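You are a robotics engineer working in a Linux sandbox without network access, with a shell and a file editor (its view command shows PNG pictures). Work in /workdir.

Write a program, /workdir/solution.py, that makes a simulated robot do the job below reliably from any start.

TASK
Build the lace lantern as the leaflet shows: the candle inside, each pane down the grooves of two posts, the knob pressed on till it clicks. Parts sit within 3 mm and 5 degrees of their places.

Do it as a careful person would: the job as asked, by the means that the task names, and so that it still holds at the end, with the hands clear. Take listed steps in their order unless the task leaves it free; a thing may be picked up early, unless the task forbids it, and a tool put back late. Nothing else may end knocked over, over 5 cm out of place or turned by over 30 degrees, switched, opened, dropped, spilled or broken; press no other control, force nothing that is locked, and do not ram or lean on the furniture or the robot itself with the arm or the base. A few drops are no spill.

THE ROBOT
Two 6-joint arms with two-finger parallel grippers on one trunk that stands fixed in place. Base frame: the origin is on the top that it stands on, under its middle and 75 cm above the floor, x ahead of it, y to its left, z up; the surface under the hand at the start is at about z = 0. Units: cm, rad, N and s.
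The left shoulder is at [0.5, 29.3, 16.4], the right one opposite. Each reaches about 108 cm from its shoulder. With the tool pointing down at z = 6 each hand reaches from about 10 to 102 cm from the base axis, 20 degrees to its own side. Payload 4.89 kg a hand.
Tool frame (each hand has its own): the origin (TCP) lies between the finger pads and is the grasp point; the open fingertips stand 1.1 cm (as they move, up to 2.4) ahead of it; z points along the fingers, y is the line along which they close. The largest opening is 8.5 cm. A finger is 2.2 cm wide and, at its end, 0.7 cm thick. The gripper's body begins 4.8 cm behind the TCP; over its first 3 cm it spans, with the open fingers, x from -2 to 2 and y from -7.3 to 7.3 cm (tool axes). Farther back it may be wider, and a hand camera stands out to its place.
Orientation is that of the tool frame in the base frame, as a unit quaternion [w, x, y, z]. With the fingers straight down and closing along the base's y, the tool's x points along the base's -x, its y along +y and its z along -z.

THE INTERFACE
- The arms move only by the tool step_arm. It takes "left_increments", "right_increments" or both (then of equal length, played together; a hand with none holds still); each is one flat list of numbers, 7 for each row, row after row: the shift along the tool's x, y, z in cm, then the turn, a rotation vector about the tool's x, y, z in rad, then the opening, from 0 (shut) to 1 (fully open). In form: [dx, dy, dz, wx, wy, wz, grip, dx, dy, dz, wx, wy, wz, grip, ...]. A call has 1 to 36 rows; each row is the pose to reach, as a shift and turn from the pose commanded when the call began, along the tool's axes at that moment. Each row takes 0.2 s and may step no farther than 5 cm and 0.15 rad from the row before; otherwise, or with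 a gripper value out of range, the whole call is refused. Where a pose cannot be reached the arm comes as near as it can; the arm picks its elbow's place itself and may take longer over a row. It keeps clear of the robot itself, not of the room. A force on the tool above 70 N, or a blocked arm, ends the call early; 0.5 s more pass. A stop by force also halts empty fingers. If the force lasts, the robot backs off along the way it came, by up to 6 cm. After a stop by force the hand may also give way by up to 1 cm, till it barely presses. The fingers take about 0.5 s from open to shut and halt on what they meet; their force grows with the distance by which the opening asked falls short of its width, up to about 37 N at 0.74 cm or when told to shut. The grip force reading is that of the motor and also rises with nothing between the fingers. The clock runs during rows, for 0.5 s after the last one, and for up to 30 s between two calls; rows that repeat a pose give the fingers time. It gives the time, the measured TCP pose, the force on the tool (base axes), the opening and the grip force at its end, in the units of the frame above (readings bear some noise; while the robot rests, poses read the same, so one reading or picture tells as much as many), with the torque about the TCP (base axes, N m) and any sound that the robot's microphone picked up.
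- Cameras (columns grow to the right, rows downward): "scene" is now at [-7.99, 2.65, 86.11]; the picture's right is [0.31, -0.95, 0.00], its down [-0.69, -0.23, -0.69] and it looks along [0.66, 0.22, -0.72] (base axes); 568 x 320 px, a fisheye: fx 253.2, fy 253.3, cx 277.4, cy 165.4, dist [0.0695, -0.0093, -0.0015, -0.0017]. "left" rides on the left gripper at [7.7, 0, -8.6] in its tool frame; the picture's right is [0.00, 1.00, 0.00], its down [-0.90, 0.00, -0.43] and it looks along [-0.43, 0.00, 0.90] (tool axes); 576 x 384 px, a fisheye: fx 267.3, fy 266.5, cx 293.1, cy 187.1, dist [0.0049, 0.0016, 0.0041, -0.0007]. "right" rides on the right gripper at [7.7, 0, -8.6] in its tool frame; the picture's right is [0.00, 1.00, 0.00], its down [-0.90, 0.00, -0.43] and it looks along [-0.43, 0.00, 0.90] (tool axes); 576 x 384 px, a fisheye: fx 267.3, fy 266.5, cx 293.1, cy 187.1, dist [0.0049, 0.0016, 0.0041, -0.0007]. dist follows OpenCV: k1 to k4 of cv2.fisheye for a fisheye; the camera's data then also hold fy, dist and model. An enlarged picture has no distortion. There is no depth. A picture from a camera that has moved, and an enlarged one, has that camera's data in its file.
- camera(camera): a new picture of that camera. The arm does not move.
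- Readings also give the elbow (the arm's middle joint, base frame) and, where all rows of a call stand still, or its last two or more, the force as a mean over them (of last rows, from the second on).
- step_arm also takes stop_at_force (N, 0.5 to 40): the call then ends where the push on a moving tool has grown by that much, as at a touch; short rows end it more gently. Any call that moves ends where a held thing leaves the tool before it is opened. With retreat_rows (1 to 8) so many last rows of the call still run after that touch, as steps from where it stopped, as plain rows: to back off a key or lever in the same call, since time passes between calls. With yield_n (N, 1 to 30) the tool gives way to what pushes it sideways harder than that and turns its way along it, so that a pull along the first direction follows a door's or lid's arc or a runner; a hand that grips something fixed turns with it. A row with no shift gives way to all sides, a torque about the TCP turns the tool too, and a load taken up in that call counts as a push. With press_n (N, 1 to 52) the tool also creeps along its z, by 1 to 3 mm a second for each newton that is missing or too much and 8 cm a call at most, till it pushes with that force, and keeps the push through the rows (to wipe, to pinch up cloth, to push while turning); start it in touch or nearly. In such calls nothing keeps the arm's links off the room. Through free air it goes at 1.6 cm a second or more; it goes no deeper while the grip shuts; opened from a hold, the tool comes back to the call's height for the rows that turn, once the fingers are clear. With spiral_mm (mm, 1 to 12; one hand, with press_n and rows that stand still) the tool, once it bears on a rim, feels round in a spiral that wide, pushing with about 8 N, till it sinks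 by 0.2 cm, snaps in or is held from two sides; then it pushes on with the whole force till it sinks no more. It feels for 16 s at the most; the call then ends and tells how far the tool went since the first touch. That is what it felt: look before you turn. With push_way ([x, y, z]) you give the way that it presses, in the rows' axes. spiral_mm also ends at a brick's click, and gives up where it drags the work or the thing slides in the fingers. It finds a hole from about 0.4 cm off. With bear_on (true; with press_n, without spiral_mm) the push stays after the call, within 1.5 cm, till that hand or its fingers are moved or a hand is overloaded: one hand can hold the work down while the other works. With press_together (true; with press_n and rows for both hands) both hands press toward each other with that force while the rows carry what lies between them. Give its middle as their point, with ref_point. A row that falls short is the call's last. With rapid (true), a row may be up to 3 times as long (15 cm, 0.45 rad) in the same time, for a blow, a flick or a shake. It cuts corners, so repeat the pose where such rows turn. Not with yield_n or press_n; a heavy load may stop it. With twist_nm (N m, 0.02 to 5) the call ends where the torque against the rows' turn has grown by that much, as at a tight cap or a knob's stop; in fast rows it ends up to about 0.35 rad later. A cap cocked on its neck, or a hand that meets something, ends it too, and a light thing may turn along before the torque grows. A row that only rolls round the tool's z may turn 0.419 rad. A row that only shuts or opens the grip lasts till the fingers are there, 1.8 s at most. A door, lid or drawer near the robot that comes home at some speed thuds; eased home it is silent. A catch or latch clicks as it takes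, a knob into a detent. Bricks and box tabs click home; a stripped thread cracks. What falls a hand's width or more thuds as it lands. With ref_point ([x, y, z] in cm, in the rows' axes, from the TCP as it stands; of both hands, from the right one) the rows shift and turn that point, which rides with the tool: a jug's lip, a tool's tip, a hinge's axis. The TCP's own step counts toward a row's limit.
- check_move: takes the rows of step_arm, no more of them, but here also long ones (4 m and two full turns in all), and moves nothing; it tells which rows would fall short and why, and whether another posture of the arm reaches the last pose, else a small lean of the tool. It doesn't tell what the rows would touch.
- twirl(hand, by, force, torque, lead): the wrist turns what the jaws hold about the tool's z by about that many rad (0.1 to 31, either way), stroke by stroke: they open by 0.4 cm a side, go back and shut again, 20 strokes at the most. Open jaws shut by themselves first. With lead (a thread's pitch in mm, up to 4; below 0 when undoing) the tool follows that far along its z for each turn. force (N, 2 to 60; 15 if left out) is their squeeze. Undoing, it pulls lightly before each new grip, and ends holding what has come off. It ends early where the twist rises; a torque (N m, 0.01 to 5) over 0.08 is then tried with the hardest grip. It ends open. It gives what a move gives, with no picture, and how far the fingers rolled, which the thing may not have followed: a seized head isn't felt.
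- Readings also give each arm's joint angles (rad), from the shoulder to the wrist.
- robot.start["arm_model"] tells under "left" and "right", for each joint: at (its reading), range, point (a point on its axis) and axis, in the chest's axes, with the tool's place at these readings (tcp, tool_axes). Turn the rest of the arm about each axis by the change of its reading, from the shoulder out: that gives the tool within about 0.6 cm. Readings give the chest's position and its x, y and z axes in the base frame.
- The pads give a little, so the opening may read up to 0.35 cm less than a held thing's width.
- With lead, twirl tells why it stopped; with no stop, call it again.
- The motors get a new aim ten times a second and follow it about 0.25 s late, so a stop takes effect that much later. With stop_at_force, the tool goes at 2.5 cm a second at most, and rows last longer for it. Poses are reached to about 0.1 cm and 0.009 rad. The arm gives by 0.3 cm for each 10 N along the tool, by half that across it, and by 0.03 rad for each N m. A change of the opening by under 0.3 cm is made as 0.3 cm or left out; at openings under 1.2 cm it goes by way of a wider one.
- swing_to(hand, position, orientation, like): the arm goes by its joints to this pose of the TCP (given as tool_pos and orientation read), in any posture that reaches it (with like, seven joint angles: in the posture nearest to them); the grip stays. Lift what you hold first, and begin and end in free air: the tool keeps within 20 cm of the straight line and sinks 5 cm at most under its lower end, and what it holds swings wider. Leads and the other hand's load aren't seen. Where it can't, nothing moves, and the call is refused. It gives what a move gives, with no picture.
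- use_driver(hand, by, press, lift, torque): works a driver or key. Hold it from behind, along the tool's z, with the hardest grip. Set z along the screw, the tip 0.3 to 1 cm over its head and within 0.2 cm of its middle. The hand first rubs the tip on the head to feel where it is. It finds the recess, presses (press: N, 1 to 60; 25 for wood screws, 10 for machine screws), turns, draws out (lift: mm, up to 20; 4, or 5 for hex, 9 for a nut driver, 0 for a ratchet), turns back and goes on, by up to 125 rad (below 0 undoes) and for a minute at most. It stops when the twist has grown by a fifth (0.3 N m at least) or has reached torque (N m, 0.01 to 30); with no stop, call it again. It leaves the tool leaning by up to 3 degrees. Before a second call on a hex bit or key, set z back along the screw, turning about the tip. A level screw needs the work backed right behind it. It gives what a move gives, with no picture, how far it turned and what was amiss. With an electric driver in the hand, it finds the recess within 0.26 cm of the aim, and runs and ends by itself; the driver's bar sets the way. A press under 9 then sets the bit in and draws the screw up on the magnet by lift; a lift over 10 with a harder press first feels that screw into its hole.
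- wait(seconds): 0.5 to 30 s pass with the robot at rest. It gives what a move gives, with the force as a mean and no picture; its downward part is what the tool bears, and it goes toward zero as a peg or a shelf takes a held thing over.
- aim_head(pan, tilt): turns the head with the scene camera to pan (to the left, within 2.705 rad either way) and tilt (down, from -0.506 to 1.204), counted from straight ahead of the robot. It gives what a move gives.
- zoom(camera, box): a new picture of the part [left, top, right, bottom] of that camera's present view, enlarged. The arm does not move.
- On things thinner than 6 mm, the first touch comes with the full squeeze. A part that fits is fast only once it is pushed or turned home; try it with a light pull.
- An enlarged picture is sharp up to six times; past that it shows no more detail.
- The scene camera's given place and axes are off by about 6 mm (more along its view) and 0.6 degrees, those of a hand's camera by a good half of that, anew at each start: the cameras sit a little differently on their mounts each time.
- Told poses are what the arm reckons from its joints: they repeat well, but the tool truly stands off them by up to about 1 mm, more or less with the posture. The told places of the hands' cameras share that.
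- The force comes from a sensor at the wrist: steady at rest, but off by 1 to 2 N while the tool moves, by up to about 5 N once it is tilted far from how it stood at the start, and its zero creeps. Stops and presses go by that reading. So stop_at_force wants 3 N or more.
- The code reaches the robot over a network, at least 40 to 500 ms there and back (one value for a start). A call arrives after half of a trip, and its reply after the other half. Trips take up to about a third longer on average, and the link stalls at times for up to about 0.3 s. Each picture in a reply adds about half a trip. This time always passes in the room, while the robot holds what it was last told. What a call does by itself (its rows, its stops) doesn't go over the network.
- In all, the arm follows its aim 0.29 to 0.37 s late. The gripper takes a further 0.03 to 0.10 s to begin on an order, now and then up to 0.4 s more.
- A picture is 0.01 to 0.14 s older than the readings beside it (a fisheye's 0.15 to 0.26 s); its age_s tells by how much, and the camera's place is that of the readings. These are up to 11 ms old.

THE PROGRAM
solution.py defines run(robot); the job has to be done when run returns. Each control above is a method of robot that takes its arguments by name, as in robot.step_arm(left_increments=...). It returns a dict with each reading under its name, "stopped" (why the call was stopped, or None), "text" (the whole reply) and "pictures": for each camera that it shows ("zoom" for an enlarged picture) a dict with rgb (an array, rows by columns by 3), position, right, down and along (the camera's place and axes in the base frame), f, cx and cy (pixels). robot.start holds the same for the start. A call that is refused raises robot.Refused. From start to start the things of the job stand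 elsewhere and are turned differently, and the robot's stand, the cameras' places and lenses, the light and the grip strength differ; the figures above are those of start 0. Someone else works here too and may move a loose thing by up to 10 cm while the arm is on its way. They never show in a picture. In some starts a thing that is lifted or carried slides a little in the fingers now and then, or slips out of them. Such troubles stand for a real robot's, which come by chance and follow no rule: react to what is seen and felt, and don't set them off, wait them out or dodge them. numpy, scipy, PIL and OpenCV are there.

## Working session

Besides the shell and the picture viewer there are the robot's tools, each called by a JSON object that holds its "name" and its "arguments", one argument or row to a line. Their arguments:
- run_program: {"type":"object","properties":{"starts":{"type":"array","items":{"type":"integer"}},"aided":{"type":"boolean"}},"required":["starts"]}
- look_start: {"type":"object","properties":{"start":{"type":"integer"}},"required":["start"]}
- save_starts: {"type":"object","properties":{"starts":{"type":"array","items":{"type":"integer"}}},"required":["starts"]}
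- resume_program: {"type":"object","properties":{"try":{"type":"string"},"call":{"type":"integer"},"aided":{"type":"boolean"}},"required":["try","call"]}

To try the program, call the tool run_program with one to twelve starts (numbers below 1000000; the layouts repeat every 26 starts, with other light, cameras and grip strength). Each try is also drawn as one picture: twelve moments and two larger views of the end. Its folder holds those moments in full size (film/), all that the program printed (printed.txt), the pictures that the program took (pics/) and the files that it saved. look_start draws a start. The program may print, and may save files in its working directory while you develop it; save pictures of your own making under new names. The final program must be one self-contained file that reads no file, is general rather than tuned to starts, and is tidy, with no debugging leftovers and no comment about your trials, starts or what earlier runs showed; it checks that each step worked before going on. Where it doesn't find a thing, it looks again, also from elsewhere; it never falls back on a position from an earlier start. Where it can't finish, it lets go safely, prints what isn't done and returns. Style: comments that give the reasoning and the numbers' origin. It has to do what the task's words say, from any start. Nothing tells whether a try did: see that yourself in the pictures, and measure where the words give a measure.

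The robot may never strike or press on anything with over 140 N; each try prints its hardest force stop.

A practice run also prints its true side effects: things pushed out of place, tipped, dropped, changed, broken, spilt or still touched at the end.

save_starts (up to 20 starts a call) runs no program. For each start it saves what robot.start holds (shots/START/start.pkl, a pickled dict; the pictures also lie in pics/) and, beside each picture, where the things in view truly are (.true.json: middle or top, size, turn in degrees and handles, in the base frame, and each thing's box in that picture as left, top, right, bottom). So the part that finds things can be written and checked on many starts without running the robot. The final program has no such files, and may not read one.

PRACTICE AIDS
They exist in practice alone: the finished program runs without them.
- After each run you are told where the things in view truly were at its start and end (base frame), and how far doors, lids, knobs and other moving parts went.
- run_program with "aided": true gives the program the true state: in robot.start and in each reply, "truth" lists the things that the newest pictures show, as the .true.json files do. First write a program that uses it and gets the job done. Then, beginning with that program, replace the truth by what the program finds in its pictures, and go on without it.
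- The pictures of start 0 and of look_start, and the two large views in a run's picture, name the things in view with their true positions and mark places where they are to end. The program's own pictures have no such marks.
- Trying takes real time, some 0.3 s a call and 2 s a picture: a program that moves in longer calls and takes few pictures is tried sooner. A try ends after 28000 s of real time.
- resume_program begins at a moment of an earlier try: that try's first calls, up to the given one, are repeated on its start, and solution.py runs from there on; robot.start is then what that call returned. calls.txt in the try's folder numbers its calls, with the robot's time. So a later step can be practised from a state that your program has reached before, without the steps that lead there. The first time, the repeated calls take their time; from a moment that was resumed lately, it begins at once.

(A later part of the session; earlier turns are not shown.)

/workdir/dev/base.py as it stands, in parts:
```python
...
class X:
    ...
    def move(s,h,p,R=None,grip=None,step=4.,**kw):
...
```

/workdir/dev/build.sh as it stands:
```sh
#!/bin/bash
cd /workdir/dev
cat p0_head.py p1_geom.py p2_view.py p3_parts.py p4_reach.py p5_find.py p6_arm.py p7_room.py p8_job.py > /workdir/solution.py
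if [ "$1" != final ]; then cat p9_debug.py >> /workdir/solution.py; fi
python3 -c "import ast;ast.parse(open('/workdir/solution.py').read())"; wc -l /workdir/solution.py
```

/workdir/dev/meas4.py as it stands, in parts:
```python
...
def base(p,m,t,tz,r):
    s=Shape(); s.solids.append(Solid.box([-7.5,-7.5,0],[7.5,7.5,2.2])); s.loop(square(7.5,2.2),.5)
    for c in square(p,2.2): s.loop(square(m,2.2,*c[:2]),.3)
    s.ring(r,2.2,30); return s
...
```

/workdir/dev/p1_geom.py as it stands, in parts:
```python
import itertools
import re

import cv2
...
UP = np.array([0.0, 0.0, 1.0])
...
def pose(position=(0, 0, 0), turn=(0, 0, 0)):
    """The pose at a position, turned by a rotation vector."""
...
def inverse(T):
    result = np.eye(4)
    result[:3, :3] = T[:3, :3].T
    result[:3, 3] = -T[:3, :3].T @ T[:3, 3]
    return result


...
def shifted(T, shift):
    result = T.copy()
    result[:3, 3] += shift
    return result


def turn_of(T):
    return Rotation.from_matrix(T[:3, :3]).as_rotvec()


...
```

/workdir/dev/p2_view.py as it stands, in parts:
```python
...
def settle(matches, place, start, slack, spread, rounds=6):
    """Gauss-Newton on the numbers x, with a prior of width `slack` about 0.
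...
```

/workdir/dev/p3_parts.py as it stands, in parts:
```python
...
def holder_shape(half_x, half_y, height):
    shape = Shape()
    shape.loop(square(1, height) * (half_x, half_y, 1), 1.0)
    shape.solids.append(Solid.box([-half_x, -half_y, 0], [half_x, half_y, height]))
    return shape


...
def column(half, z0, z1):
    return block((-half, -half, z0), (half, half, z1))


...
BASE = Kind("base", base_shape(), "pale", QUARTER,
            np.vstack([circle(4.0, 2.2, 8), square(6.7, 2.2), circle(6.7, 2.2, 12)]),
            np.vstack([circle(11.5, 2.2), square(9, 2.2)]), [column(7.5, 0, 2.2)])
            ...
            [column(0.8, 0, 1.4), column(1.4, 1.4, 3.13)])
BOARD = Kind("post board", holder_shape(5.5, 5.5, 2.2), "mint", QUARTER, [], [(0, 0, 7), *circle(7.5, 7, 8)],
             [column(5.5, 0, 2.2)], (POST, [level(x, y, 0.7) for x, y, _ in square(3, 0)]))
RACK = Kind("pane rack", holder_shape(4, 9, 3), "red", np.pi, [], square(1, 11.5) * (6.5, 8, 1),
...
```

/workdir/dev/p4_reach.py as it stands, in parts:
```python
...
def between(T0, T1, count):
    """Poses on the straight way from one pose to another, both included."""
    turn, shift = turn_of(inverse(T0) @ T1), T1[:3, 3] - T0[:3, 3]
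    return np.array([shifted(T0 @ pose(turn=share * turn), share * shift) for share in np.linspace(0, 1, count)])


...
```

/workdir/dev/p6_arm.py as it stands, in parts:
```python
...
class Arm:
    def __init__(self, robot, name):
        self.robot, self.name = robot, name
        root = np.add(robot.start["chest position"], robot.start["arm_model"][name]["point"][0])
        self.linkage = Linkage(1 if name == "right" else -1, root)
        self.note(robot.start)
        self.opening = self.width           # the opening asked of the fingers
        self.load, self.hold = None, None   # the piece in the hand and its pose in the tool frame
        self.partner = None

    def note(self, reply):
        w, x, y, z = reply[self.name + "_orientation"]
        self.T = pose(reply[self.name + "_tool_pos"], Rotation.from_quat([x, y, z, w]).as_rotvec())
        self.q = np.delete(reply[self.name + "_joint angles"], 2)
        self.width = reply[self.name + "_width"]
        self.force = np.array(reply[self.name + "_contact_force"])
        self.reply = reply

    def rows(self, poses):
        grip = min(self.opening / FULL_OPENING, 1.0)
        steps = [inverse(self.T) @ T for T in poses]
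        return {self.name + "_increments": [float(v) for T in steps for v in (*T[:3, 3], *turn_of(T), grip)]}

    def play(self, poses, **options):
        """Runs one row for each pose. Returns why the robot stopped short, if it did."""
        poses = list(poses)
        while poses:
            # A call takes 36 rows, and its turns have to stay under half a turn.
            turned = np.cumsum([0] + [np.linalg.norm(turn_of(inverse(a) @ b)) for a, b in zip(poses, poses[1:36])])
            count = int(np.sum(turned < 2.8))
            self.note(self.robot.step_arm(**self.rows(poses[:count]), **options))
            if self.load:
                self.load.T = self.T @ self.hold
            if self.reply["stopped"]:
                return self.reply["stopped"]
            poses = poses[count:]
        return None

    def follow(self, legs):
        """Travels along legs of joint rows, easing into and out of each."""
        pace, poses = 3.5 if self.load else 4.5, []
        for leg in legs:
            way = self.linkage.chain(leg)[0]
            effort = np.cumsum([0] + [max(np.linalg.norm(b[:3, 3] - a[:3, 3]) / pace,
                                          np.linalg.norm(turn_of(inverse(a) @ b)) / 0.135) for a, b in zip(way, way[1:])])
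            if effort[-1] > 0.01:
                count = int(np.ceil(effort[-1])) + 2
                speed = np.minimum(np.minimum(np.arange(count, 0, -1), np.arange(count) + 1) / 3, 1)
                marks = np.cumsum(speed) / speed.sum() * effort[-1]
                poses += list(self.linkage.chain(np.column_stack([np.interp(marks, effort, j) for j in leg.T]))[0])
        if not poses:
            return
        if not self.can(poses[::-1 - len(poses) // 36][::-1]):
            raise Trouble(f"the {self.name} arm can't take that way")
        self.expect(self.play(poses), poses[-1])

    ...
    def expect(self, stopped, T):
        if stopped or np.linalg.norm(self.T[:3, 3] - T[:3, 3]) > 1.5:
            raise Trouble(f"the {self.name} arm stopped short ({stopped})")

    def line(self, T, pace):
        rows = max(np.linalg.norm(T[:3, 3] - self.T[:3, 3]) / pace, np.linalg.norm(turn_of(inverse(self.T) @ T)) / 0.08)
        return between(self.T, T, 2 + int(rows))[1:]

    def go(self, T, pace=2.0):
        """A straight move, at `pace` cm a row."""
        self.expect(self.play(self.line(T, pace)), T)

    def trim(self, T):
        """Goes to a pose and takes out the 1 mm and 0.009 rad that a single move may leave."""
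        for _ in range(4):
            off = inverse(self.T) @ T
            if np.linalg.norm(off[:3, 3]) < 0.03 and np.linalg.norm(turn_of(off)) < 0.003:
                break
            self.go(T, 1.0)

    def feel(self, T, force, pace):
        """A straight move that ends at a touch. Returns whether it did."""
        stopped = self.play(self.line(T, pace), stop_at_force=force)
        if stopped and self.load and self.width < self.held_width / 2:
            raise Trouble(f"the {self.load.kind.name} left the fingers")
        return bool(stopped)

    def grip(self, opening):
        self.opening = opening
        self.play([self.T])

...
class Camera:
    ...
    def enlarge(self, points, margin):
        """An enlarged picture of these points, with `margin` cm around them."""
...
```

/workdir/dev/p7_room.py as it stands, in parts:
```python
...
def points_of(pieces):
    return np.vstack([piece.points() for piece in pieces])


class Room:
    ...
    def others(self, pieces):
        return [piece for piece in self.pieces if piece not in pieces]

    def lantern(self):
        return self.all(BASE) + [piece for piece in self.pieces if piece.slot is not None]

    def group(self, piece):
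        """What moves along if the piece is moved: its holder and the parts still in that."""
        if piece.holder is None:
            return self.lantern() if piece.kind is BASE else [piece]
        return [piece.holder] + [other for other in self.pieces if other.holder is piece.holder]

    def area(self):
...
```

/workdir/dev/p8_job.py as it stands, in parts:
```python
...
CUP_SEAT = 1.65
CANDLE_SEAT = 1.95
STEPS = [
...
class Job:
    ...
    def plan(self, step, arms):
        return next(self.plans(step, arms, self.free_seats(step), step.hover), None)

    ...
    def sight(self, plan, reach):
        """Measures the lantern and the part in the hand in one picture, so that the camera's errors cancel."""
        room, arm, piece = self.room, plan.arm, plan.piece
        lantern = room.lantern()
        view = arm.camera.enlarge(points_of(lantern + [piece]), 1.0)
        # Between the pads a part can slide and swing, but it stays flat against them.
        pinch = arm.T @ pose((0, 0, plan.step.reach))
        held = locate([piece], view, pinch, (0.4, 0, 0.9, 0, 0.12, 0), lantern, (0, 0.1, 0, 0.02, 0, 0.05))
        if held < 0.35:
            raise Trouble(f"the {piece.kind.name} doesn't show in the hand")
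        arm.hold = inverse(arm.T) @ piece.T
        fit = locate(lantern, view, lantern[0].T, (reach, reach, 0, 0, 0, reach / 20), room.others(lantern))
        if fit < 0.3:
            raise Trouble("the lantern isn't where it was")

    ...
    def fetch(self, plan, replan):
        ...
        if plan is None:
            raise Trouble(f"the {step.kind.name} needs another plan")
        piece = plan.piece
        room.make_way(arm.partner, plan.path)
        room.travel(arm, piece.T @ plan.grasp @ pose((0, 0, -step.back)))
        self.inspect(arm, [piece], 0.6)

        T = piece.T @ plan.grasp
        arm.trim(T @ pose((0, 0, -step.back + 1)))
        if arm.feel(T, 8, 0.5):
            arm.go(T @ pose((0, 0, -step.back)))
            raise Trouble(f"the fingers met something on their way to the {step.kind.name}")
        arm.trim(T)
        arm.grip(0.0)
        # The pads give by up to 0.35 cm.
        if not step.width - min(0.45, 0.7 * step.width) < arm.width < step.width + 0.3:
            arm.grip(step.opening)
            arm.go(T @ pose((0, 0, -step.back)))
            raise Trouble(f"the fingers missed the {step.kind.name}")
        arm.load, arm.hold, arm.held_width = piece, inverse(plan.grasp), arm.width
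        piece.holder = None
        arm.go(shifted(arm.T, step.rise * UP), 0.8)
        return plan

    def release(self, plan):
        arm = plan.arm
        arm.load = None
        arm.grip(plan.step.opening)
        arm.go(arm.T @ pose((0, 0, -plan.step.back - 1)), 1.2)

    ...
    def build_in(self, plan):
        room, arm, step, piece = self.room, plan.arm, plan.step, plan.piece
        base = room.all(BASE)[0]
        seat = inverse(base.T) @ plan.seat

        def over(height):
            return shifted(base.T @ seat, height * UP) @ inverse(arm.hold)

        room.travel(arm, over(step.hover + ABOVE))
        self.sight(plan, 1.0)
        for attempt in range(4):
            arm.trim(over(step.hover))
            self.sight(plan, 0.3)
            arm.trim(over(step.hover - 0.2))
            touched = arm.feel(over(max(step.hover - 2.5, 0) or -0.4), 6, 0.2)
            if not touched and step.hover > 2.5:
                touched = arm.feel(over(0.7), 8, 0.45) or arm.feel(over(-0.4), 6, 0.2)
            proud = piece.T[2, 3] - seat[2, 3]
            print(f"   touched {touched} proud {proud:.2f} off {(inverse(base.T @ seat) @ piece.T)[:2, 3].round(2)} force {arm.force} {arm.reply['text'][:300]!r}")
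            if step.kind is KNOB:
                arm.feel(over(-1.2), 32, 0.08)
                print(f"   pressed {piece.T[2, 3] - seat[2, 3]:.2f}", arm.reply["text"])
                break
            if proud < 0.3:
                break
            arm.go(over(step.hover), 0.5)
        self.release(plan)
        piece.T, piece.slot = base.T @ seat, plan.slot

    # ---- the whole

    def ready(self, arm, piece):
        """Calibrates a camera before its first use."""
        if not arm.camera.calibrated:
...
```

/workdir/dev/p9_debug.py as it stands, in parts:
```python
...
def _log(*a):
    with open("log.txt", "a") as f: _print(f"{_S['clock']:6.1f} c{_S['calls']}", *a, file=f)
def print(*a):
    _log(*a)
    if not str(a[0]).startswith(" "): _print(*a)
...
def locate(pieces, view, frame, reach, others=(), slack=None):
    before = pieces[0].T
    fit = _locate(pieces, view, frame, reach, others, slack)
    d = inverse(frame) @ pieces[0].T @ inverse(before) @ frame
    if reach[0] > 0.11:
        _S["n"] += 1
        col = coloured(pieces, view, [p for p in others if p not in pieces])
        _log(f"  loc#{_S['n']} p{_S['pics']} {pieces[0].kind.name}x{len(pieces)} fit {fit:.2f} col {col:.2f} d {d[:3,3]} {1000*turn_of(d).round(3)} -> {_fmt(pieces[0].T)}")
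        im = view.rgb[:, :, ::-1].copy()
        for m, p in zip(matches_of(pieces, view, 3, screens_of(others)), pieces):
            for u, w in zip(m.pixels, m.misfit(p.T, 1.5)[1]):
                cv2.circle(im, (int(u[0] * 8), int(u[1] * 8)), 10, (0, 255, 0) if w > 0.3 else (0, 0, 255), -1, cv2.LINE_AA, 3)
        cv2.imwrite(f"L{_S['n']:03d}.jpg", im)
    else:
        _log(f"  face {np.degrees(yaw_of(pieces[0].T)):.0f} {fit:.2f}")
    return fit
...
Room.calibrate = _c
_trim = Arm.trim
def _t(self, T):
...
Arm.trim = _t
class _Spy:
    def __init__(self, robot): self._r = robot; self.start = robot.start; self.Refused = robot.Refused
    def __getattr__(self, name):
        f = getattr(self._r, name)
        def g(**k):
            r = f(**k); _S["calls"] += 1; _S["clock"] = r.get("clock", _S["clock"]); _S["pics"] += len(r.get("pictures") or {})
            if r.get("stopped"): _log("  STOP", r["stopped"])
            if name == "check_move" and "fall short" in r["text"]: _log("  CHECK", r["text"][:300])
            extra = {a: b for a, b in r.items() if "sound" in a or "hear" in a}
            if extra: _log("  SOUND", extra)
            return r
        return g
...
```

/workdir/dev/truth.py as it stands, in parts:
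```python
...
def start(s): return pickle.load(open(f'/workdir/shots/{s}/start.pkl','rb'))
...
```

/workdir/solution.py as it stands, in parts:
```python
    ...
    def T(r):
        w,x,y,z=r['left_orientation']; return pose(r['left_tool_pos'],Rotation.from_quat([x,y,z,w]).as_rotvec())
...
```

View /workdir/pics/m1.png

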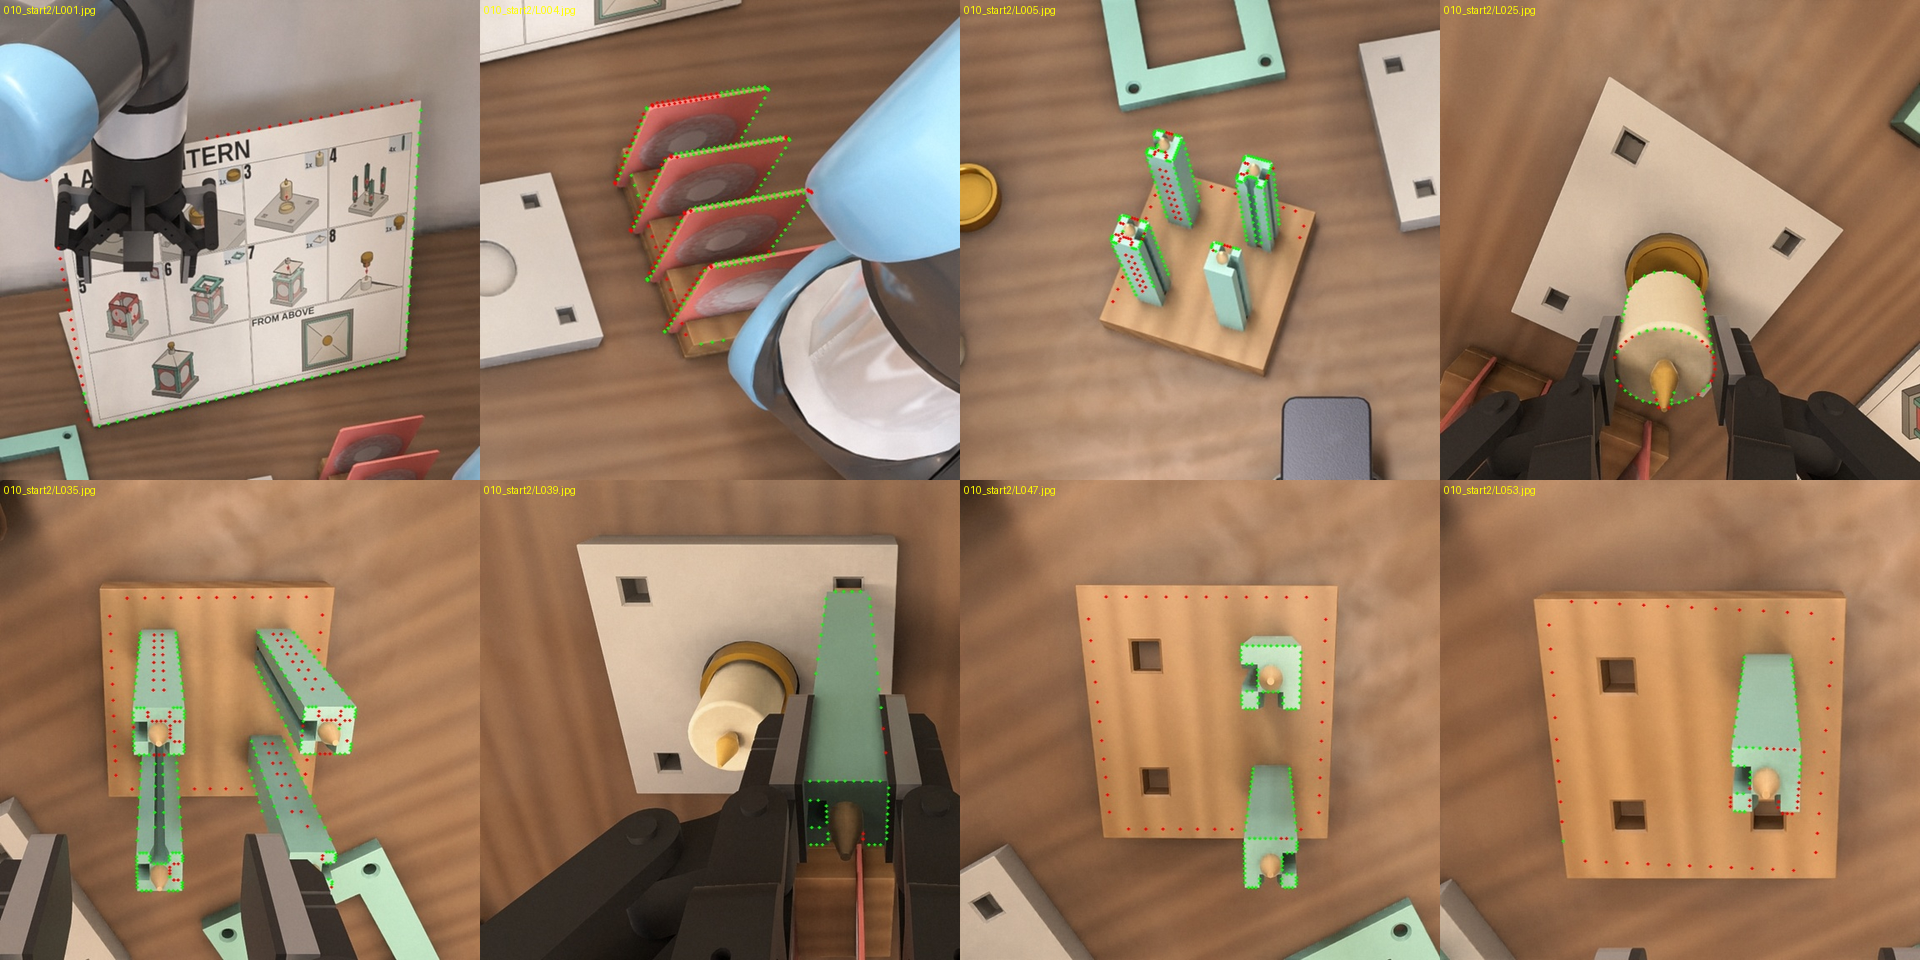

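```bash
cd /workdir/dev && python3 - <<'EOF'
import re
def sub(f, a, b, n=1):
    s=open(f).read(); assert s.count(a)>=1, (f,a); open(f,'w').write(s.replace(a,b) if n==0 else s.replace(a,b,n))
sub('p1_geom.py','import re\n','')
sub('p3_parts.py','holder_shape(5.5, 5.5, 2.2)','holder_shape(6, 6, 2.2)')
sub('p3_parts.py','[column(5.5, 0, 2.2)]','[column(6, 0, 2.2)]')
# aim tracking
sub('p6_arm.py','''        self.opening = self.width           # the opening asked of the fingers
''','''        self.aim = self.T                   # the pose last commanded, from which rows are counted
        self.opening = self.width           # the opening asked of the fingers
''')
sub('p6_arm.py','steps = [inverse(self.T) @ T for T in poses]','steps = [inverse(self.aim) @ T for T in poses]')
sub('p6_arm.py','''            self.note(self.robot.step_arm(**self.rows(poses[:count]), **options))
            if self.load:
''','''            self.note(self.robot.step_arm(**self.rows(poses[:count]), **options))
            self.reckon([self.aim, *poses[:count]])
            if self.load:
''')
sub('p6_arm.py','''    def follow(self, legs):''','''    def reckon(self, poses):
        """Keeps track of the commanded pose. The tool comes to rest within 1 mm of it, now on this side
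        and now on that, so a single reading only nudges the estimate."""
        if self.reply["stopped"]:
            way = np.vstack([between(a, b, 12) for a, b in zip(poses, poses[1:])])
            poses = [way[np.linalg.norm(way[:, :3, 3] - self.T[:3, 3], axis=1).argmin()]]
        off = inverse(poses[-1]) @ self.T
        near = np.linalg.norm(off[:3, 3]) < 0.3 and np.linalg.norm(turn_of(off)) < 0.02
        self.aim = between(poses[-1], self.T, 6)[1] if near else self.T

    def follow(self, legs):''')
sub('p6_arm.py','''        rows = max(np.linalg.norm(T[:3, 3] - self.T[:3, 3]) / pace, np.linalg.norm(turn_of(inverse(self.T) @ T)) / 0.08)
        return between(self.T, T, 2 + int(rows))[1:]
''','''        move = inverse(self.aim) @ T
        rows = max(np.linalg.norm(move[:3, 3]) / pace, np.linalg.norm(turn_of(move)) / 0.08)
        return list(between(self.aim, T, 2 + int(rows))[1:])
''')
s=open('p6_arm.py').read()
a=s.index('    def go(self'); b=s.index('    def feel(')
s=s[:a]+'''    def go(self, T, pace=2.0):
        """A straight move, at `pace` cm a row, and a row at rest for the arm to settle."""
        self.expect(self.play(self.line(T, pace) + [T]), T)

'''+s[b:]
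s=s.replace("self.play([self.T])","self.play([self.aim])").replace("        self.partner = None\n","        self.held_width = self.partner = self.camera = None\n")
open('p6_arm.py','w').write(s)
sub('p7_room.py','''        if piece.holder is None:
            return self.lantern() if piece.kind is BASE else [piece]
        return [piece.holder] + [other for other in self.pieces if other.holder is piece.holder]
''','''        if piece in self.lantern():
            return self.lantern()
        holder = piece.holder or piece
        return [holder] + [other for other in self.pieces if other.holder is holder]
''')
sub('p8_job.py','CANDLE_SEAT = 1.95','CANDLE_SEAT = 2.4')
sub('p8_job.py','''        held = locate([piece], view, pinch, (0.4, 0, 0.9, 0, 0.12, 0), lantern, (0, 0.1, 0, 0.02, 0, 0.05))
''','''        held = locate([piece], view, pinch, np.zeros(6), lantern, (0.05, 0.05, 0.05, 0.004, 0.004, 0.01))
        firm = piece.T
        slid = locate([piece], view, pinch, (0.4, 0, 0.9, 0, 0.12, 0), lantern, (0, 0.1, 0, 0.02, 0, 0.05))
        if slid < held + 0.05:
            piece.T = firm
        held = max(held, slid)
''')
sub('p8_job.py','''        arm.trim(T @ pose((0, 0, -step.back + 1)))
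''','''        arm.go(T @ pose((0, 0, -step.back + 1)))
''')
sub('p8_job.py','''        arm.trim(T)
''','')
sub('p8_job.py','arm.go(shifted(arm.T, step.rise * UP), 0.8)','arm.go(shifted(arm.aim, step.rise * UP), 0.8)')
sub('p8_job.py','arm.go(arm.T @ pose((0, 0, -plan.step.back - 1)), 1.2)','arm.go(arm.aim @ pose((0, 0, -plan.step.back - 1)), 1.2)')
sub('p8_job.py','''            arm.trim(over(step.hover))
            self.sight(plan, 0.3)
            arm.trim(over(step.hover - 0.2))
''','''            arm.go(over(step.hover), 0.8)
            self.sight(plan, 0.3)
            arm.go(over(step.hover - 0.3), 0.5)
''')
sub('p8_job.py',''' force {arm.force} {arm.reply['text'][:300]!r}")''',''' force {arm.force}")''')
sub('p8_job.py','''            arm.go(over(step.hover), 0.5)
        self.release(plan)
        piece.T, piece.slot = base.T @ seat, plan.slot
''','''            arm.go(over(step.hover), 0.5)
        self.release(plan)
        piece.T, piece.slot = base.T @ seat, plan.slot
        view = arm.camera.enlarge(points_of(room.lantern()), 1.0)
        locate(room.lantern(), view, base.T, (0.3, 0.3, 0, 0, 0, 0.02), room.others(room.lantern()))
        locate([piece], view, piece.T, (0.3, 0.3, 0, 0, 0, 0), room.others([piece]), (0, 0, 0.3, 0.03, 0.03, 0.05))
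        piece.T = base.T @ seat
''')
s=open('p9_debug.py').read()
a=s.index('_trim = Arm.trim'); b=s.index('class _Spy')
s=s[:a]+'''_go = Arm.go
def _g(self, T, pace=2.0):
    _go(self, T, pace); off = inverse(self.T) @ T
    if self.load: _log(f"  go left {off[:3,3]} {1000 * turn_of(off)} w {self.width} f {self.force}")
Arm.go = _g
'''+s[b:]
s=s.replace("if reach[0] > 0.11:","if reach[0] > 0.11 or reach[0] == 0:")
open('p9_debug.py','w').write(s)
EOF
./build.sh
```

```text
1742 /workdir/solution.py
```

{"name": "run_program", "arguments": {
  "starts": [2,0]
}}

```text
start 2: the program ran to its end; ended at 312 s after 192 calls; force stops 0; side effects: ln pane is still touched; picture: runs/012_start2/film.png
truly, at the start (base frame, cm): lantern base middle [30.5, -11.3, 1.1], turned -79.0 degrees; candle cup middle [24.2, 26.6, 0.9], turned 2.0 degrees; flameless candle middle [12.9, 27.2, 3.2], turned 18.0 degrees; corner post middle [16.6, 12.0, 8.0], turned -107.0 degrees; lace pane middle [26.5, -30.1, 6.6], turned -79.0 degrees; corner post middle [22.3, 10.3, 8.0], turned -17.0 degrees; lace pane middle [30.9, -29.3, 6.6], turned -79.0 degrees; corner post middle [14.8, 6.3, 8.0], turned -107.0 degrees; lace pane middle [35.3, -28.4, 6.6], turned -79.0 degrees; corner post middle [20.6, 4.5, 8.0], turned 163.0 degrees; lace pane middle [39.7, -27.6, 6.6], turned -79.0 degrees; top frame middle [39.4, 11.0, 0.6], turned -77.0 degrees; lantern roof middle [32.4, -54.4, 3.5], turned -127.0 degrees; roof knob middle [7.9, -17.0, 1.6], turned -172.0 degrees; leaflet middle [62.2, -13.8, 13.3], turned -75.0 degrees; pane rack middle [33.1, -28.9, 1.5], turned -79.0 degrees
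truly, at the end (base frame, cm): lantern base middle [30.5, -11.3, 1.1], turned -79.0 degrees; candle cup middle [30.5, -11.3, 2.5], turned -17.0 degrees; flameless candle middle [30.5, -11.3, 5.6], turned -31.0 degrees; corner post middle [26.4, -17.4, 8.0], turned 11.0 degrees; lace pane middle [26.5, -30.2, 6.6], turned -79.0 degrees; corner post middle [24.4, -7.2, 8.0], turned -79.0 degrees; lace pane middle [30.9, -29.3, 6.6], turned -79.0 degrees; corner post middle [34.6, -5.2, 8.0], turned -169.0 degrees; lace pane middle [35.6, -10.4, 8.2], turned -79.0 degrees; corner post middle [36.6, -15.4, 8.0], turned 101.0 degrees; lace pane middle [25.3, -12.2, 21.7], turned -79.0 degrees; top frame middle [39.4, 11.0, 0.6], turned -77.0 degrees; lantern roof middle [32.4, -54.4, 3.5], turned -127.0 degrees; roof knob middle [7.9, -17.0, 1.6], turned -172.0 degrees; pane rack middle [33.1, -28.9, 1.5], turned -79.0 degrees; post board middle [18.6, 8.3, 1.1], turned -107.0 degrees
Trying again: the lantern isn't where it was.
Not done: the lantern isn't where it was.
END real 189 cpu 19 pics 57

start 0: the program ran to its end; ended at 84 s after 54 calls; force stops 0; side effects: ln candle is still touched; picture: runs/012_start0/film.png
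truly, at the start (base frame, cm): lantern base middle [30.0, -4.9, 1.1], turned -59.0 degrees; candle cup middle [21.5, 34.7, 0.9], turned -117.0 degrees; flameless candle middle [12.3, 28.4, 3.2], turned 175.0 degrees; corner post middle [11.4, 8.7, 8.0], turned -55.0 degrees; lace pane middle [27.3, -31.8, 6.6], turned -54.0 degrees; corner post middle [16.3, 12.2, 8.0], turned 35.0 degrees; lace pane middle [30.9, -29.2, 6.6], turned -54.0 degrees; corner post middle [14.8, 3.8, 8.0], turned -55.0 degrees; lace pane middle [34.6, -26.5, 6.6], turned -54.0 degrees; corner post middle [19.7, 7.2, 8.0], turned -145.0 degrees; lace pane middle [38.2, -23.9, 6.6], turned -54.0 degrees; top frame middle [38.2, 16.6, 0.6], turned -79.0 degrees; lantern roof middle [49.1, -40.3, 3.5], turned -32.0 degrees; roof knob middle [20.9, -14.7, 1.6], turned -156.0 degrees; leaflet middle [58.4, 5.2, 13.3], turned -80.0 degrees; pane rack middle [32.8, -27.8, 1.5], turned -54.0 degrees
truly, at the end (base frame, cm): lantern base middle [30.0, -4.9, 1.1], turned -59.0 degrees; candle cup middle [30.0, -4.9, 2.5], turned -176.0 degrees; flameless candle middle [12.2, 28.4, 4.2], turned 175.0 degrees; corner post middle [11.4, 8.7, 8.0], turned -55.0 degrees; lace pane middle [27.3, -31.8, 6.6], turned -54.0 degrees; corner post middle [16.3, 12.2, 8.0], turned 35.0 degrees; lace pane middle [30.9, -29.2, 6.6], turned -54.0 degrees; corner post middle [14.8, 3.8, 8.0], turned -55.0 degrees; lace pane middle [34.6, -26.5, 6.6], turned -54.0 degrees; corner post middle [19.7, 7.2, 8.0], turned -145.0 degrees; lace pane middle [38.2, -23.9, 6.6], turned -54.0 degrees; top frame middle [38.2, 16.6, 0.6], turned -79.0 degrees; lantern roof middle [49.1, -40.3, 3.5], turned -32.0 degrees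; roof knob middle [20.9, -14.7, 1.6], turned -156.0 degrees; post board middle [15.5, 8.0, 1.1], turned -55.0 degrees; yellow spool middle [9.2, 60.9, 1.1], turned -79.0 degrees
Trying again: the left arm stopped short (None).
Not done: the left arm stopped short (None).
END real 44 cpu 6 pics 21
```

```bash
cd /workdir/runs; tail -62 012_start2/log.txt | cut -c1-200; echo; tail -22 012_start0/log.txt | cut -c1-220; tail -8 012_start0/calls.txt | cut -c1-400
```

```text
 203.3 c129   go left [-0.02  0.01 -0.01] [-0.51 -2.98  1.12] w 1.79 f [-0.3  0.1  0.2]
 203.3 c130   loc#62 p42 postx1 fit 0.61 col 0.80 d [-0.04 -0.03 -0.02] [-1.  2. -4.] -> [24.40 -7.16 3.21 yaw -78.8 tilt 0.3]
 203.3 c130   loc#63 p42 postx1 fit 0.66 col 0.80 d [ 0.02 -0.   -0.  ] [ -2.  13. -10.] -> [24.39 -6.98 3.21 yaw -78.2 tilt 1.0]
 203.3 c130   loc#64 p42 basex5 fit 0.61 col 0.90 d [-0.03 -0.02  0.  ] [0. 0. 5.] -> [30.50 -11.34 0.00 yaw 11.2 tilt 0.1]
 205.4 c131   go left [-0.01 -0.05  0.01] [-0.2  3.3 -0.1] w 1.79 f [-0.2  0.3  0.2]
 209.1 c132   STOP stopped in row 14 (right hand): the force on the tool changed by as much as was asked; the commanded pose now lies on the row's line, as far along as the tool got
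 209.1 c132    touched True proud 0.10 off [ 0.   -0.01] force [-0.2  0.   0.8]
 212.8 c135   loc#65 p43 basex6 fit 0.65 col 0.75 d [ 0.01  0.   -0.  ] [0. 0. 0.] -> [30.51 -11.33 -0.00 yaw 11.2 tilt 0.1]
 212.8 c135   loc#66 p43 postx1 fit 0.72 col 0.80 d [-0.02 -0.02  0.08] [-1.  2. -3.] -> [24.37 -7.23 0.78 yaw -79.0 tilt 0.2]
 212.8 c135 fetch post right [16.61 11.95 13.15 yaw 163.0 tilt 0.0]
 216.9 c138   loc#67 p44 post boardx2 fit 0.77 col 0.80 d [ 0.04 -0.02 -0.02] [ 0.  0. -0.] -> [18.63 8.24 0.04 yaw 73.0 tilt 0.0]
 216.9 c138   face -107 0.78
 216.9 c138   face -17 0.67
 216.9 c138   face 73 0.47
 216.9 c138   face 163 0.56
 219.9 c141   loc#68 p45 postx1 fit 0.70 col 0.80 d [-0.02 -0.03  0.05] [ 0.  0. -0.] -> [16.62 12.01 0.79 yaw -106.8 tilt 0.0]
 228.7 c145   go left [-0.01  0.02  0.04] [-1.83 -3.61  0.24] w 1.79 f [-0.3  0.  -0.4]
 228.7 c145 build_in post right slot 0 width 1.79 [26.42 -17.45 13.09 yaw -78.8 tilt 0.1]
 236.0 c148   loc#69 p46 postx1 fit 0.71 col 0.80 d [0.02 0.04 0.04] [ 1. -1.  3.] -> [26.40 -17.42 5.58 yaw 10.9 tilt 0.2]
 236.0 c148   loc#70 p46 postx1 fit 0.72 col 0.80 d [-0.02 -0.    0.02] [1. 0. 4.] -> [26.40 -17.40 5.56 yaw 10.7 tilt 0.2]
 236.0 c148   loc#71 p46 basex6 fit 0.65 col 0.80 d [-0.01  0.03 -0.  ] [0. 0. 4.] -> [30.49 -11.31 -0.00 yaw 11.5 tilt 0.2]
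 238.8 c149   go left [-0.02  0.01 -0.05] [ 3.22  2.65 -0.45] w 1.79 f [-0.1  0.7 -0.2]
 238.8 c150   loc#72 p47 postx1 fit 0.67 col 0.80 d [-0.01 -0.01  0.03] [ 1. -2. -1.] -> [26.40 -17.40 3.12 yaw 11.5 tilt 0.3]
 238.8 c150   loc#73 p47 postx1 fit 0.55 col 0.80 d [ 0.24  0.04 -0.17] [-7. 40. -7.] -> [26.43 -18.12 3.30 yaw 11.8 tilt 2.1]
 238.8 c150   loc#74 p47 basex6 fit 0.62 col 0.90 d [ 0.01 -0.01 -0.  ] [0. 0. 2.] -> [30.50 -11.31 -0.00 yaw 11.5 tilt 0.3]
 241.0 c151   go left [ 0.01 -0.01  0.01] [ 2.09  4.17 -1.32] w 1.79 f [0.  0.2 0.2]
 244.5 c152   STOP stopped in row 14 (right hand): the force on the tool changed by as much as was asked; the commanded pose now lies on the row's line, as far along as the tool got
 244.5 c152    touched True proud 0.04 off [-0.01  0.04] force [0.  0.3 1.1]
 248.3 c155   loc#75 p48 basex7 fit 0.69 col 0.72 d [ 0.    0.02 -0.  ] [-0. -0. -6.] -> [30.50 -11.29 -0.00 yaw 11.2 tilt 0.6]
 248.3 c155   loc#76 p48 postx1 fit 0.77 col 0.40 d [0.03 0.01 0.06] [ 2. -3.  2.] -> [26.43 -17.39 0.76 yaw 11.4 tilt 1.0]
 248.3 c155 fetch pane right [34.32 -28.17 11.48 yaw -78.7 tilt 0.0]
 251.8 c158   loc#77 p49 pane rackx5 fit 0.65 col 0.97 d [-0.45 -0.92  0.01] [ 0.  0. -2.] -> [33.10 -28.87 0.01 yaw 101.2 tilt 0.0]
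 254.9 c161   loc#78 p50 panex1 fit 0.65 col 0.67 d [0.   0.04 0.03] [0. 0. 2.] -> [35.26 -28.44 0.64 yaw 101.3 tilt 0.0]
 263.6 c165   go left [ 0.02 -0.01  0.04] [-0.84 -3.04 -2.46] w 0.29 f [ 0.   0.3 -1.1]
 263.6 c165 build_in pane right slot 1 width 0.29 [35.60 -10.28 13.08 yaw -78.8 tilt 0.6]
 268.5 c168   loc#79 p51 panex1 fit 0.65 col 0.67 d [ 0.02  0.01 -0.01] [ 4. -1. -5.] -> [35.62 -10.24 18.45 yaw 101.3 tilt 0.3]
 268.5 c168   loc#80 p51 panex1 fit 0.66 col 0.67 d [ 0.  0. -0.] [ 1. -0.  0.] -> [35.63 -10.24 18.46 yaw 101.3 tilt 0.4]
 268.5 c168   loc#81 p51 basex7 fit 0.76 col 0.87 d [ 0.04 -0.06  0.  ] [-0. -0. -0.] -> [30.54 -11.34 0.00 yaw 11.2 tilt 1.0]
 271.4 c169   go left [-0.05 -0.03  0.06] [-5.31  2.23  2.2 ] w 0.29 f [0.1 0.1 0. ]
 271.4 c170   loc#82 p52 panex1 fit 0.65 col 0.67 d [-0.    0.03  0.03] [-0. -1. -0.] -> [35.65 -10.34 15.92 yaw 101.3 tilt 0.4]
 271.4 c170   loc#83 p52 panex1 fit 0.63 col 0.67 d [ 0.39  0.   -0.11] [ -1. -41.  -1.] -> [35.64 -10.31 16.04 yaw 101.4 tilt 2.6]
 271.4 c170   loc#84 p52 basex7 fit 0.73 col 0.82 d [-0.03 -0.    0.  ] [0. 0. 0.] -> [30.51 -11.35 0.00 yaw 11.2 tilt 1.7]
 273.6 c171   go left [-0.04 -0.02  0.01] [-5.19  3.62  2.18] w 0.29 f [-0.4  0.2  0. ]
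 284.9 c174   STOP stopped in row 6 (right hand): the force on the tool changed by as much as was asked; the commanded pose now lies on the row's line, as far along as the tool got
 284.9 c174    touched True proud 0.02 off [-0.01  0.07] force [-0.4  0.6  1.1]
 288.5 c177   loc#85 p53 basex8 fit 0.63 col 0.75 d [-0.05  0.04  0.  ] [-0. -0. -1.] -> [30.46 -11.32 0.00 yaw 11.1 tilt 2.9]
 288.5 c177   loc#86 p53 panex1 fit 0.79 col 0.67 d [-0.    0.02  0.09] [-2.  2.  4.] -> [35.58 -10.31 2.29 yaw 101.3 tilt 5.2]
 288.5 c177 fetch pane right [39.72 -27.56 11.49 yaw -78.8 tilt 0.0]
 292.2 c180   loc#87 p54 pane rackx4 fit 0.69 col 0.96 d [-0.02 -0.01 -0.03] [0. 0. 2.] -> [33.12 -28.89 -0.02 yaw 101.3 tilt 0.0]
 295.1 c183   loc#88 p55 panex1 fit 0.71 col 0.89 d [-0.01  0.07  0.09] [0. 0. 0.] -> [39.67 -27.59 0.67 yaw 101.3 tilt 0.0]
 303.6 c187   go left [ 0.01 -0.01  0.04] [-2.   -0.42  5.45] w 0.29 f [-0.2  0.1 -0.8]
 303.6 c187 build_in pane right slot 3 width 0.29 [25.31 -12.34 13.07 yaw -78.9 tilt 2.9]
 308.8 c190   loc#89 p56 panex1 fit 0.70 col 0.67 d [-0.02  0.05  0.04] [ 5.  1. -4.] -> [25.23 -12.40 18.21 yaw 101.3 tilt 0.2]
 308.8 c190   loc#90 p56 panex1 fit 0.68 col 0.67 d [ 0.38  0.   -0.11] [  1. -40.   0.] -> [25.23 -12.37 18.33 yaw 101.3 tilt 2.2]
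 308.8 c190   loc#91 p56 basex8 fit 0.52 col 0.85 d [ 0.21  0.16 -0.  ] [0. 0. 2.] -> [30.63 -11.13 -0.00 yaw 11.3 tilt 5.0]
 311.7 c191   go left [ 0.03 -0.02 -0.01] [-3.32 -2.44  0.8 ] w 0.29 f [-0.3  0.2  0.1]
 311.7 c192   loc#92 p57 panex1 fit 0.69 col 0.67 d [-0.01 -0.03  0.02] [-6. -1.  1.] -> [25.30 -12.17 15.78 yaw 101.2 tilt 0.2]
 311.7 c192   loc#93 p57 panex1 fit 0.70 col 0.67 d [-0.01  0.    0.01] [-2. -1. -1.] -> [25.28 -12.16 15.78 yaw 101.3 tilt 0.3]
 311.7 c192   loc#94 p57 basex8 fit 0.28 col 0.82 d [-0.27  0.32 -0.  ] [-0. -0. -4.] -> [30.31 -10.87 -0.00 yaw 11.1 tilt 8.7]
 311.7 c192 Trying again: the lantern isn't where it was.
 311.7 c192 Not done: the lantern isn't where it was.
 311.7 c192 END real 189 cpu 19 pics 57

  35.0 c26   loc#14 p15 cupx1 fit 0.75 col 0.67 d [-0.55 -0.69  0.05] [0. 0. 0.] -> [21.45 34.71 0.05 yaw 0.0 tilt 0.0]
  43.6 c30   loc#15 p16 cupx1 fit 0.68 col 0.94 d [-0.   -0.06 -0.  ] [0. 0. 0.] -> [21.45 34.65 0.05 yaw 0.0 tilt 0.0]
  51.8 c34   go left [ 0.05 -0.04  0.06] [0.86 0.61 2.65] w 4.8 f [ 0.6 -1.4 -0.8]
  51.8 c34 build_in cup left slot 0 width 4.8 [29.90 -5.28 4.50 yaw -88.9 tilt 14.3]
  56.5 c37   loc#16 p17 cupx1 fit 0.50 col 0.94 d [0.07 0.07 0.09] [-0. -0.  0.] -> [29.77 -4.96 5.61 yaw -59.0 tilt 0.3]
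  56.5 c37   loc#17 p17 cupx1 fit 0.44 col 0.93 d [-0.21  0.02  0.46] [ 1. 14. -2.] -> [29.75 -4.67 5.22 yaw -58.9 tilt 0.8]
  56.5 c37   loc#18 p17 basex1 fit 0.84 col 0.76 d [-0.01 -0.04  0.  ] [-0. -0.  0.] -> [29.91 -4.93 0.00 yaw 31.1 tilt 0.0]
  59.4 c38   go left [-0.   -0.02  0.03] [-4.99  2.79  0.61] w 4.8 f [ 0.2 -0.7  0.6]
  59.4 c39   loc#19 p18 cupx1 fit 0.59 col 0.94 d [-0.01  0.03  0.01] [ 0. -1. -0.] -> [29.87 -4.92 3.17 yaw -59.0 tilt 0.4]
  59.4 c39   loc#20 p18 cupx1 fit 0.60 col 0.94 d [-0.04  0.    0.06] [ 1. -8. -2.] -> [29.87 -4.86 3.13 yaw -58.9 tilt 0.8]
  59.4 c39   loc#21 p18 basex1 fit 0.80 col 0.75 d [-0.02  0.02 -0.  ] [0. 0. 1.] -> [29.88 -4.92 -0.00 yaw 31.1 tilt 0.0]
  61.7 c40   go left [ 0.01 -0.01  0.01] [ 1.51 -3.49 -2.07] w 4.8 f [ 0.  -0.9  0.8]
  64.7 c41   STOP stopped in row 9 (left hand): the force on the tool changed by as much as was asked; the commanded pose now lies on the row's line, as far along as the tool got
  64.7 c41    touched True proud -0.01 off [-0.   -0.03] force [ 0.2 -0.9  1.9]
  68.0 c44   loc#22 p19 basex2 fit 0.78 col 0.80 d [ 0.01 -0.    0.  ] [ 0. -0. -1.] -> [29.90 -4.92 0.00 yaw 31.1 tilt 0.0]
  68.0 c44   loc#23 p19 cupx1 fit 0.70 col 0.94 d [ 0.01 -0.01 -0.02] [3. 1. 0.] -> [29.89 -4.93 1.63 yaw -58.9 tilt 0.2]
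  68.0 c44 fetch candle left [12.76 28.96 4.41 yaw -60.0 tilt 14.3]
  72.4 c47   loc#24 p20 candlex1 fit 0.72 col 0.93 d [-0.46 -0.74  0.  ] [0. 0. 0.] -> [12.17 28.45 0.00 yaw 0.0 tilt 0.0]
  75.6 c50   loc#25 p21 candlex1 fit 0.59 col 0.71 d [-0.04  0.01 -0.01] [0. 0. 0.] -> [12.14 28.46 -0.01 yaw 0.0 tilt 0.0]
  84.2 c54 Trying again: the left arm stopped short (None).
  84.2 c54 Not done: the left arm stopped short (None).
  84.2 c54 END real 44 cpu 6 pics 21
47 73.0 s zoom
48 73.8 s check_move
49 75.6 s step_arm
50 76.0 s zoom
51 77.7 s step_arm
52 80.7 s step_arm
53 82.8 s step_arm
54 84.2 s step_arm
```

View /workdir/runs/012_start0/film.png

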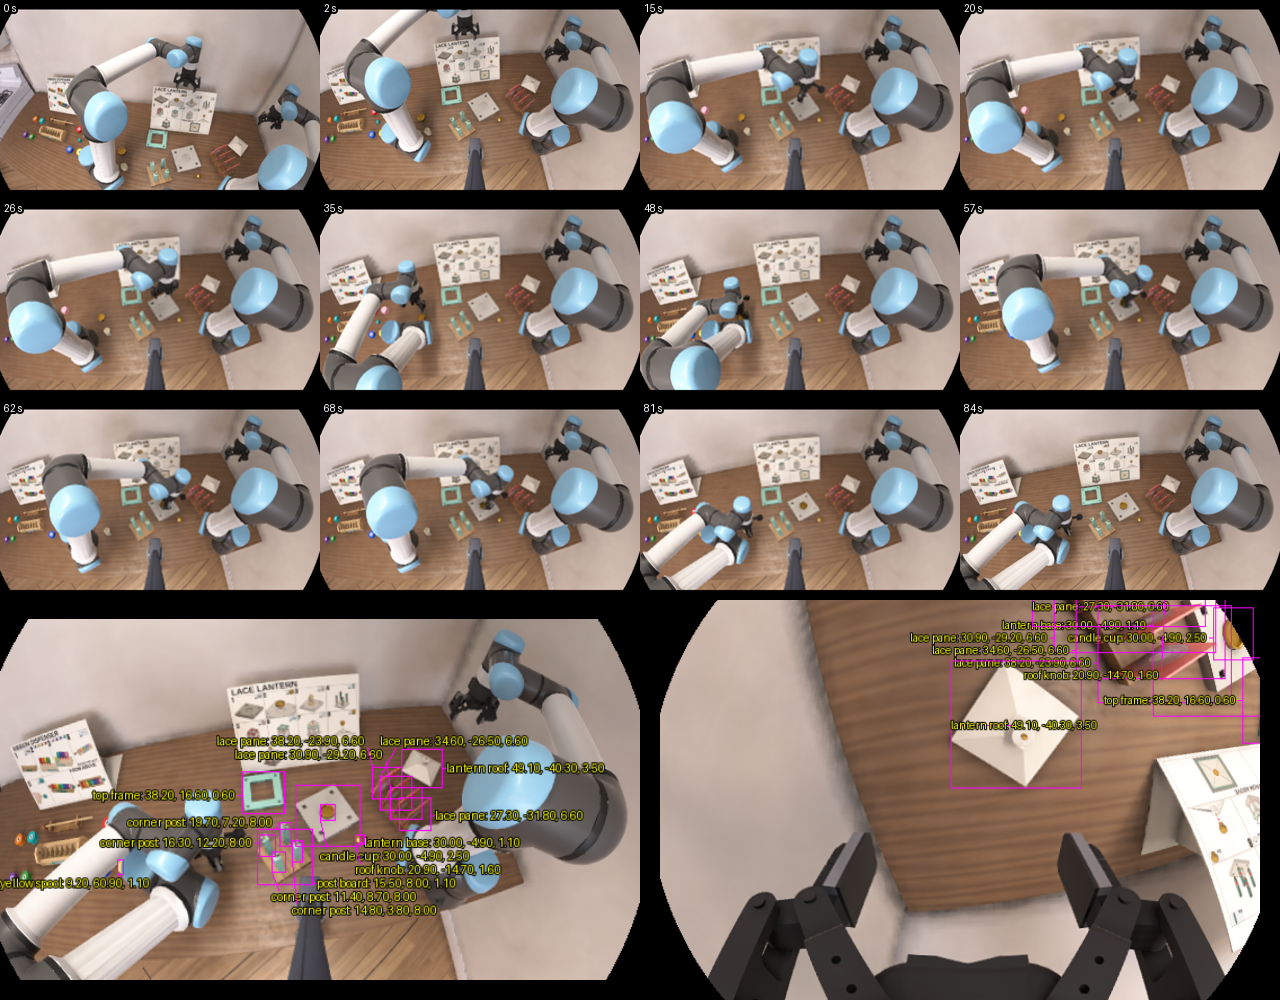

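```bash
cd /workdir; cp solution.py dev/last_build.py; cat > solution.py <<'EOF'
import numpy as np
def run(robot):
    print(robot.start["text"])
    for d in ([0,0,-1],[0,0,-2],[0,0,-3],[0,0,-5],[-.25,0,-.97],[.25,0,-.97],[-.75,0,-2.9],[.75,0,-2.9],[1.25,0,-4.85],[-1.25,0,-4.85]):
        print(d, robot.check_move(left_increments=d+[0,0,0,0])["text"])
    r=robot.step_arm(left_increments=[.25,0,-.97,0,0,0,0, .5,0,-1.94,0,0,0,0, .75,0,-2.9,0,0,0,0])
    print(r["text"]); print({k:v for k,v in r.items() if k not in("text","pictures")})
EOF
```

```text
(no output)
```

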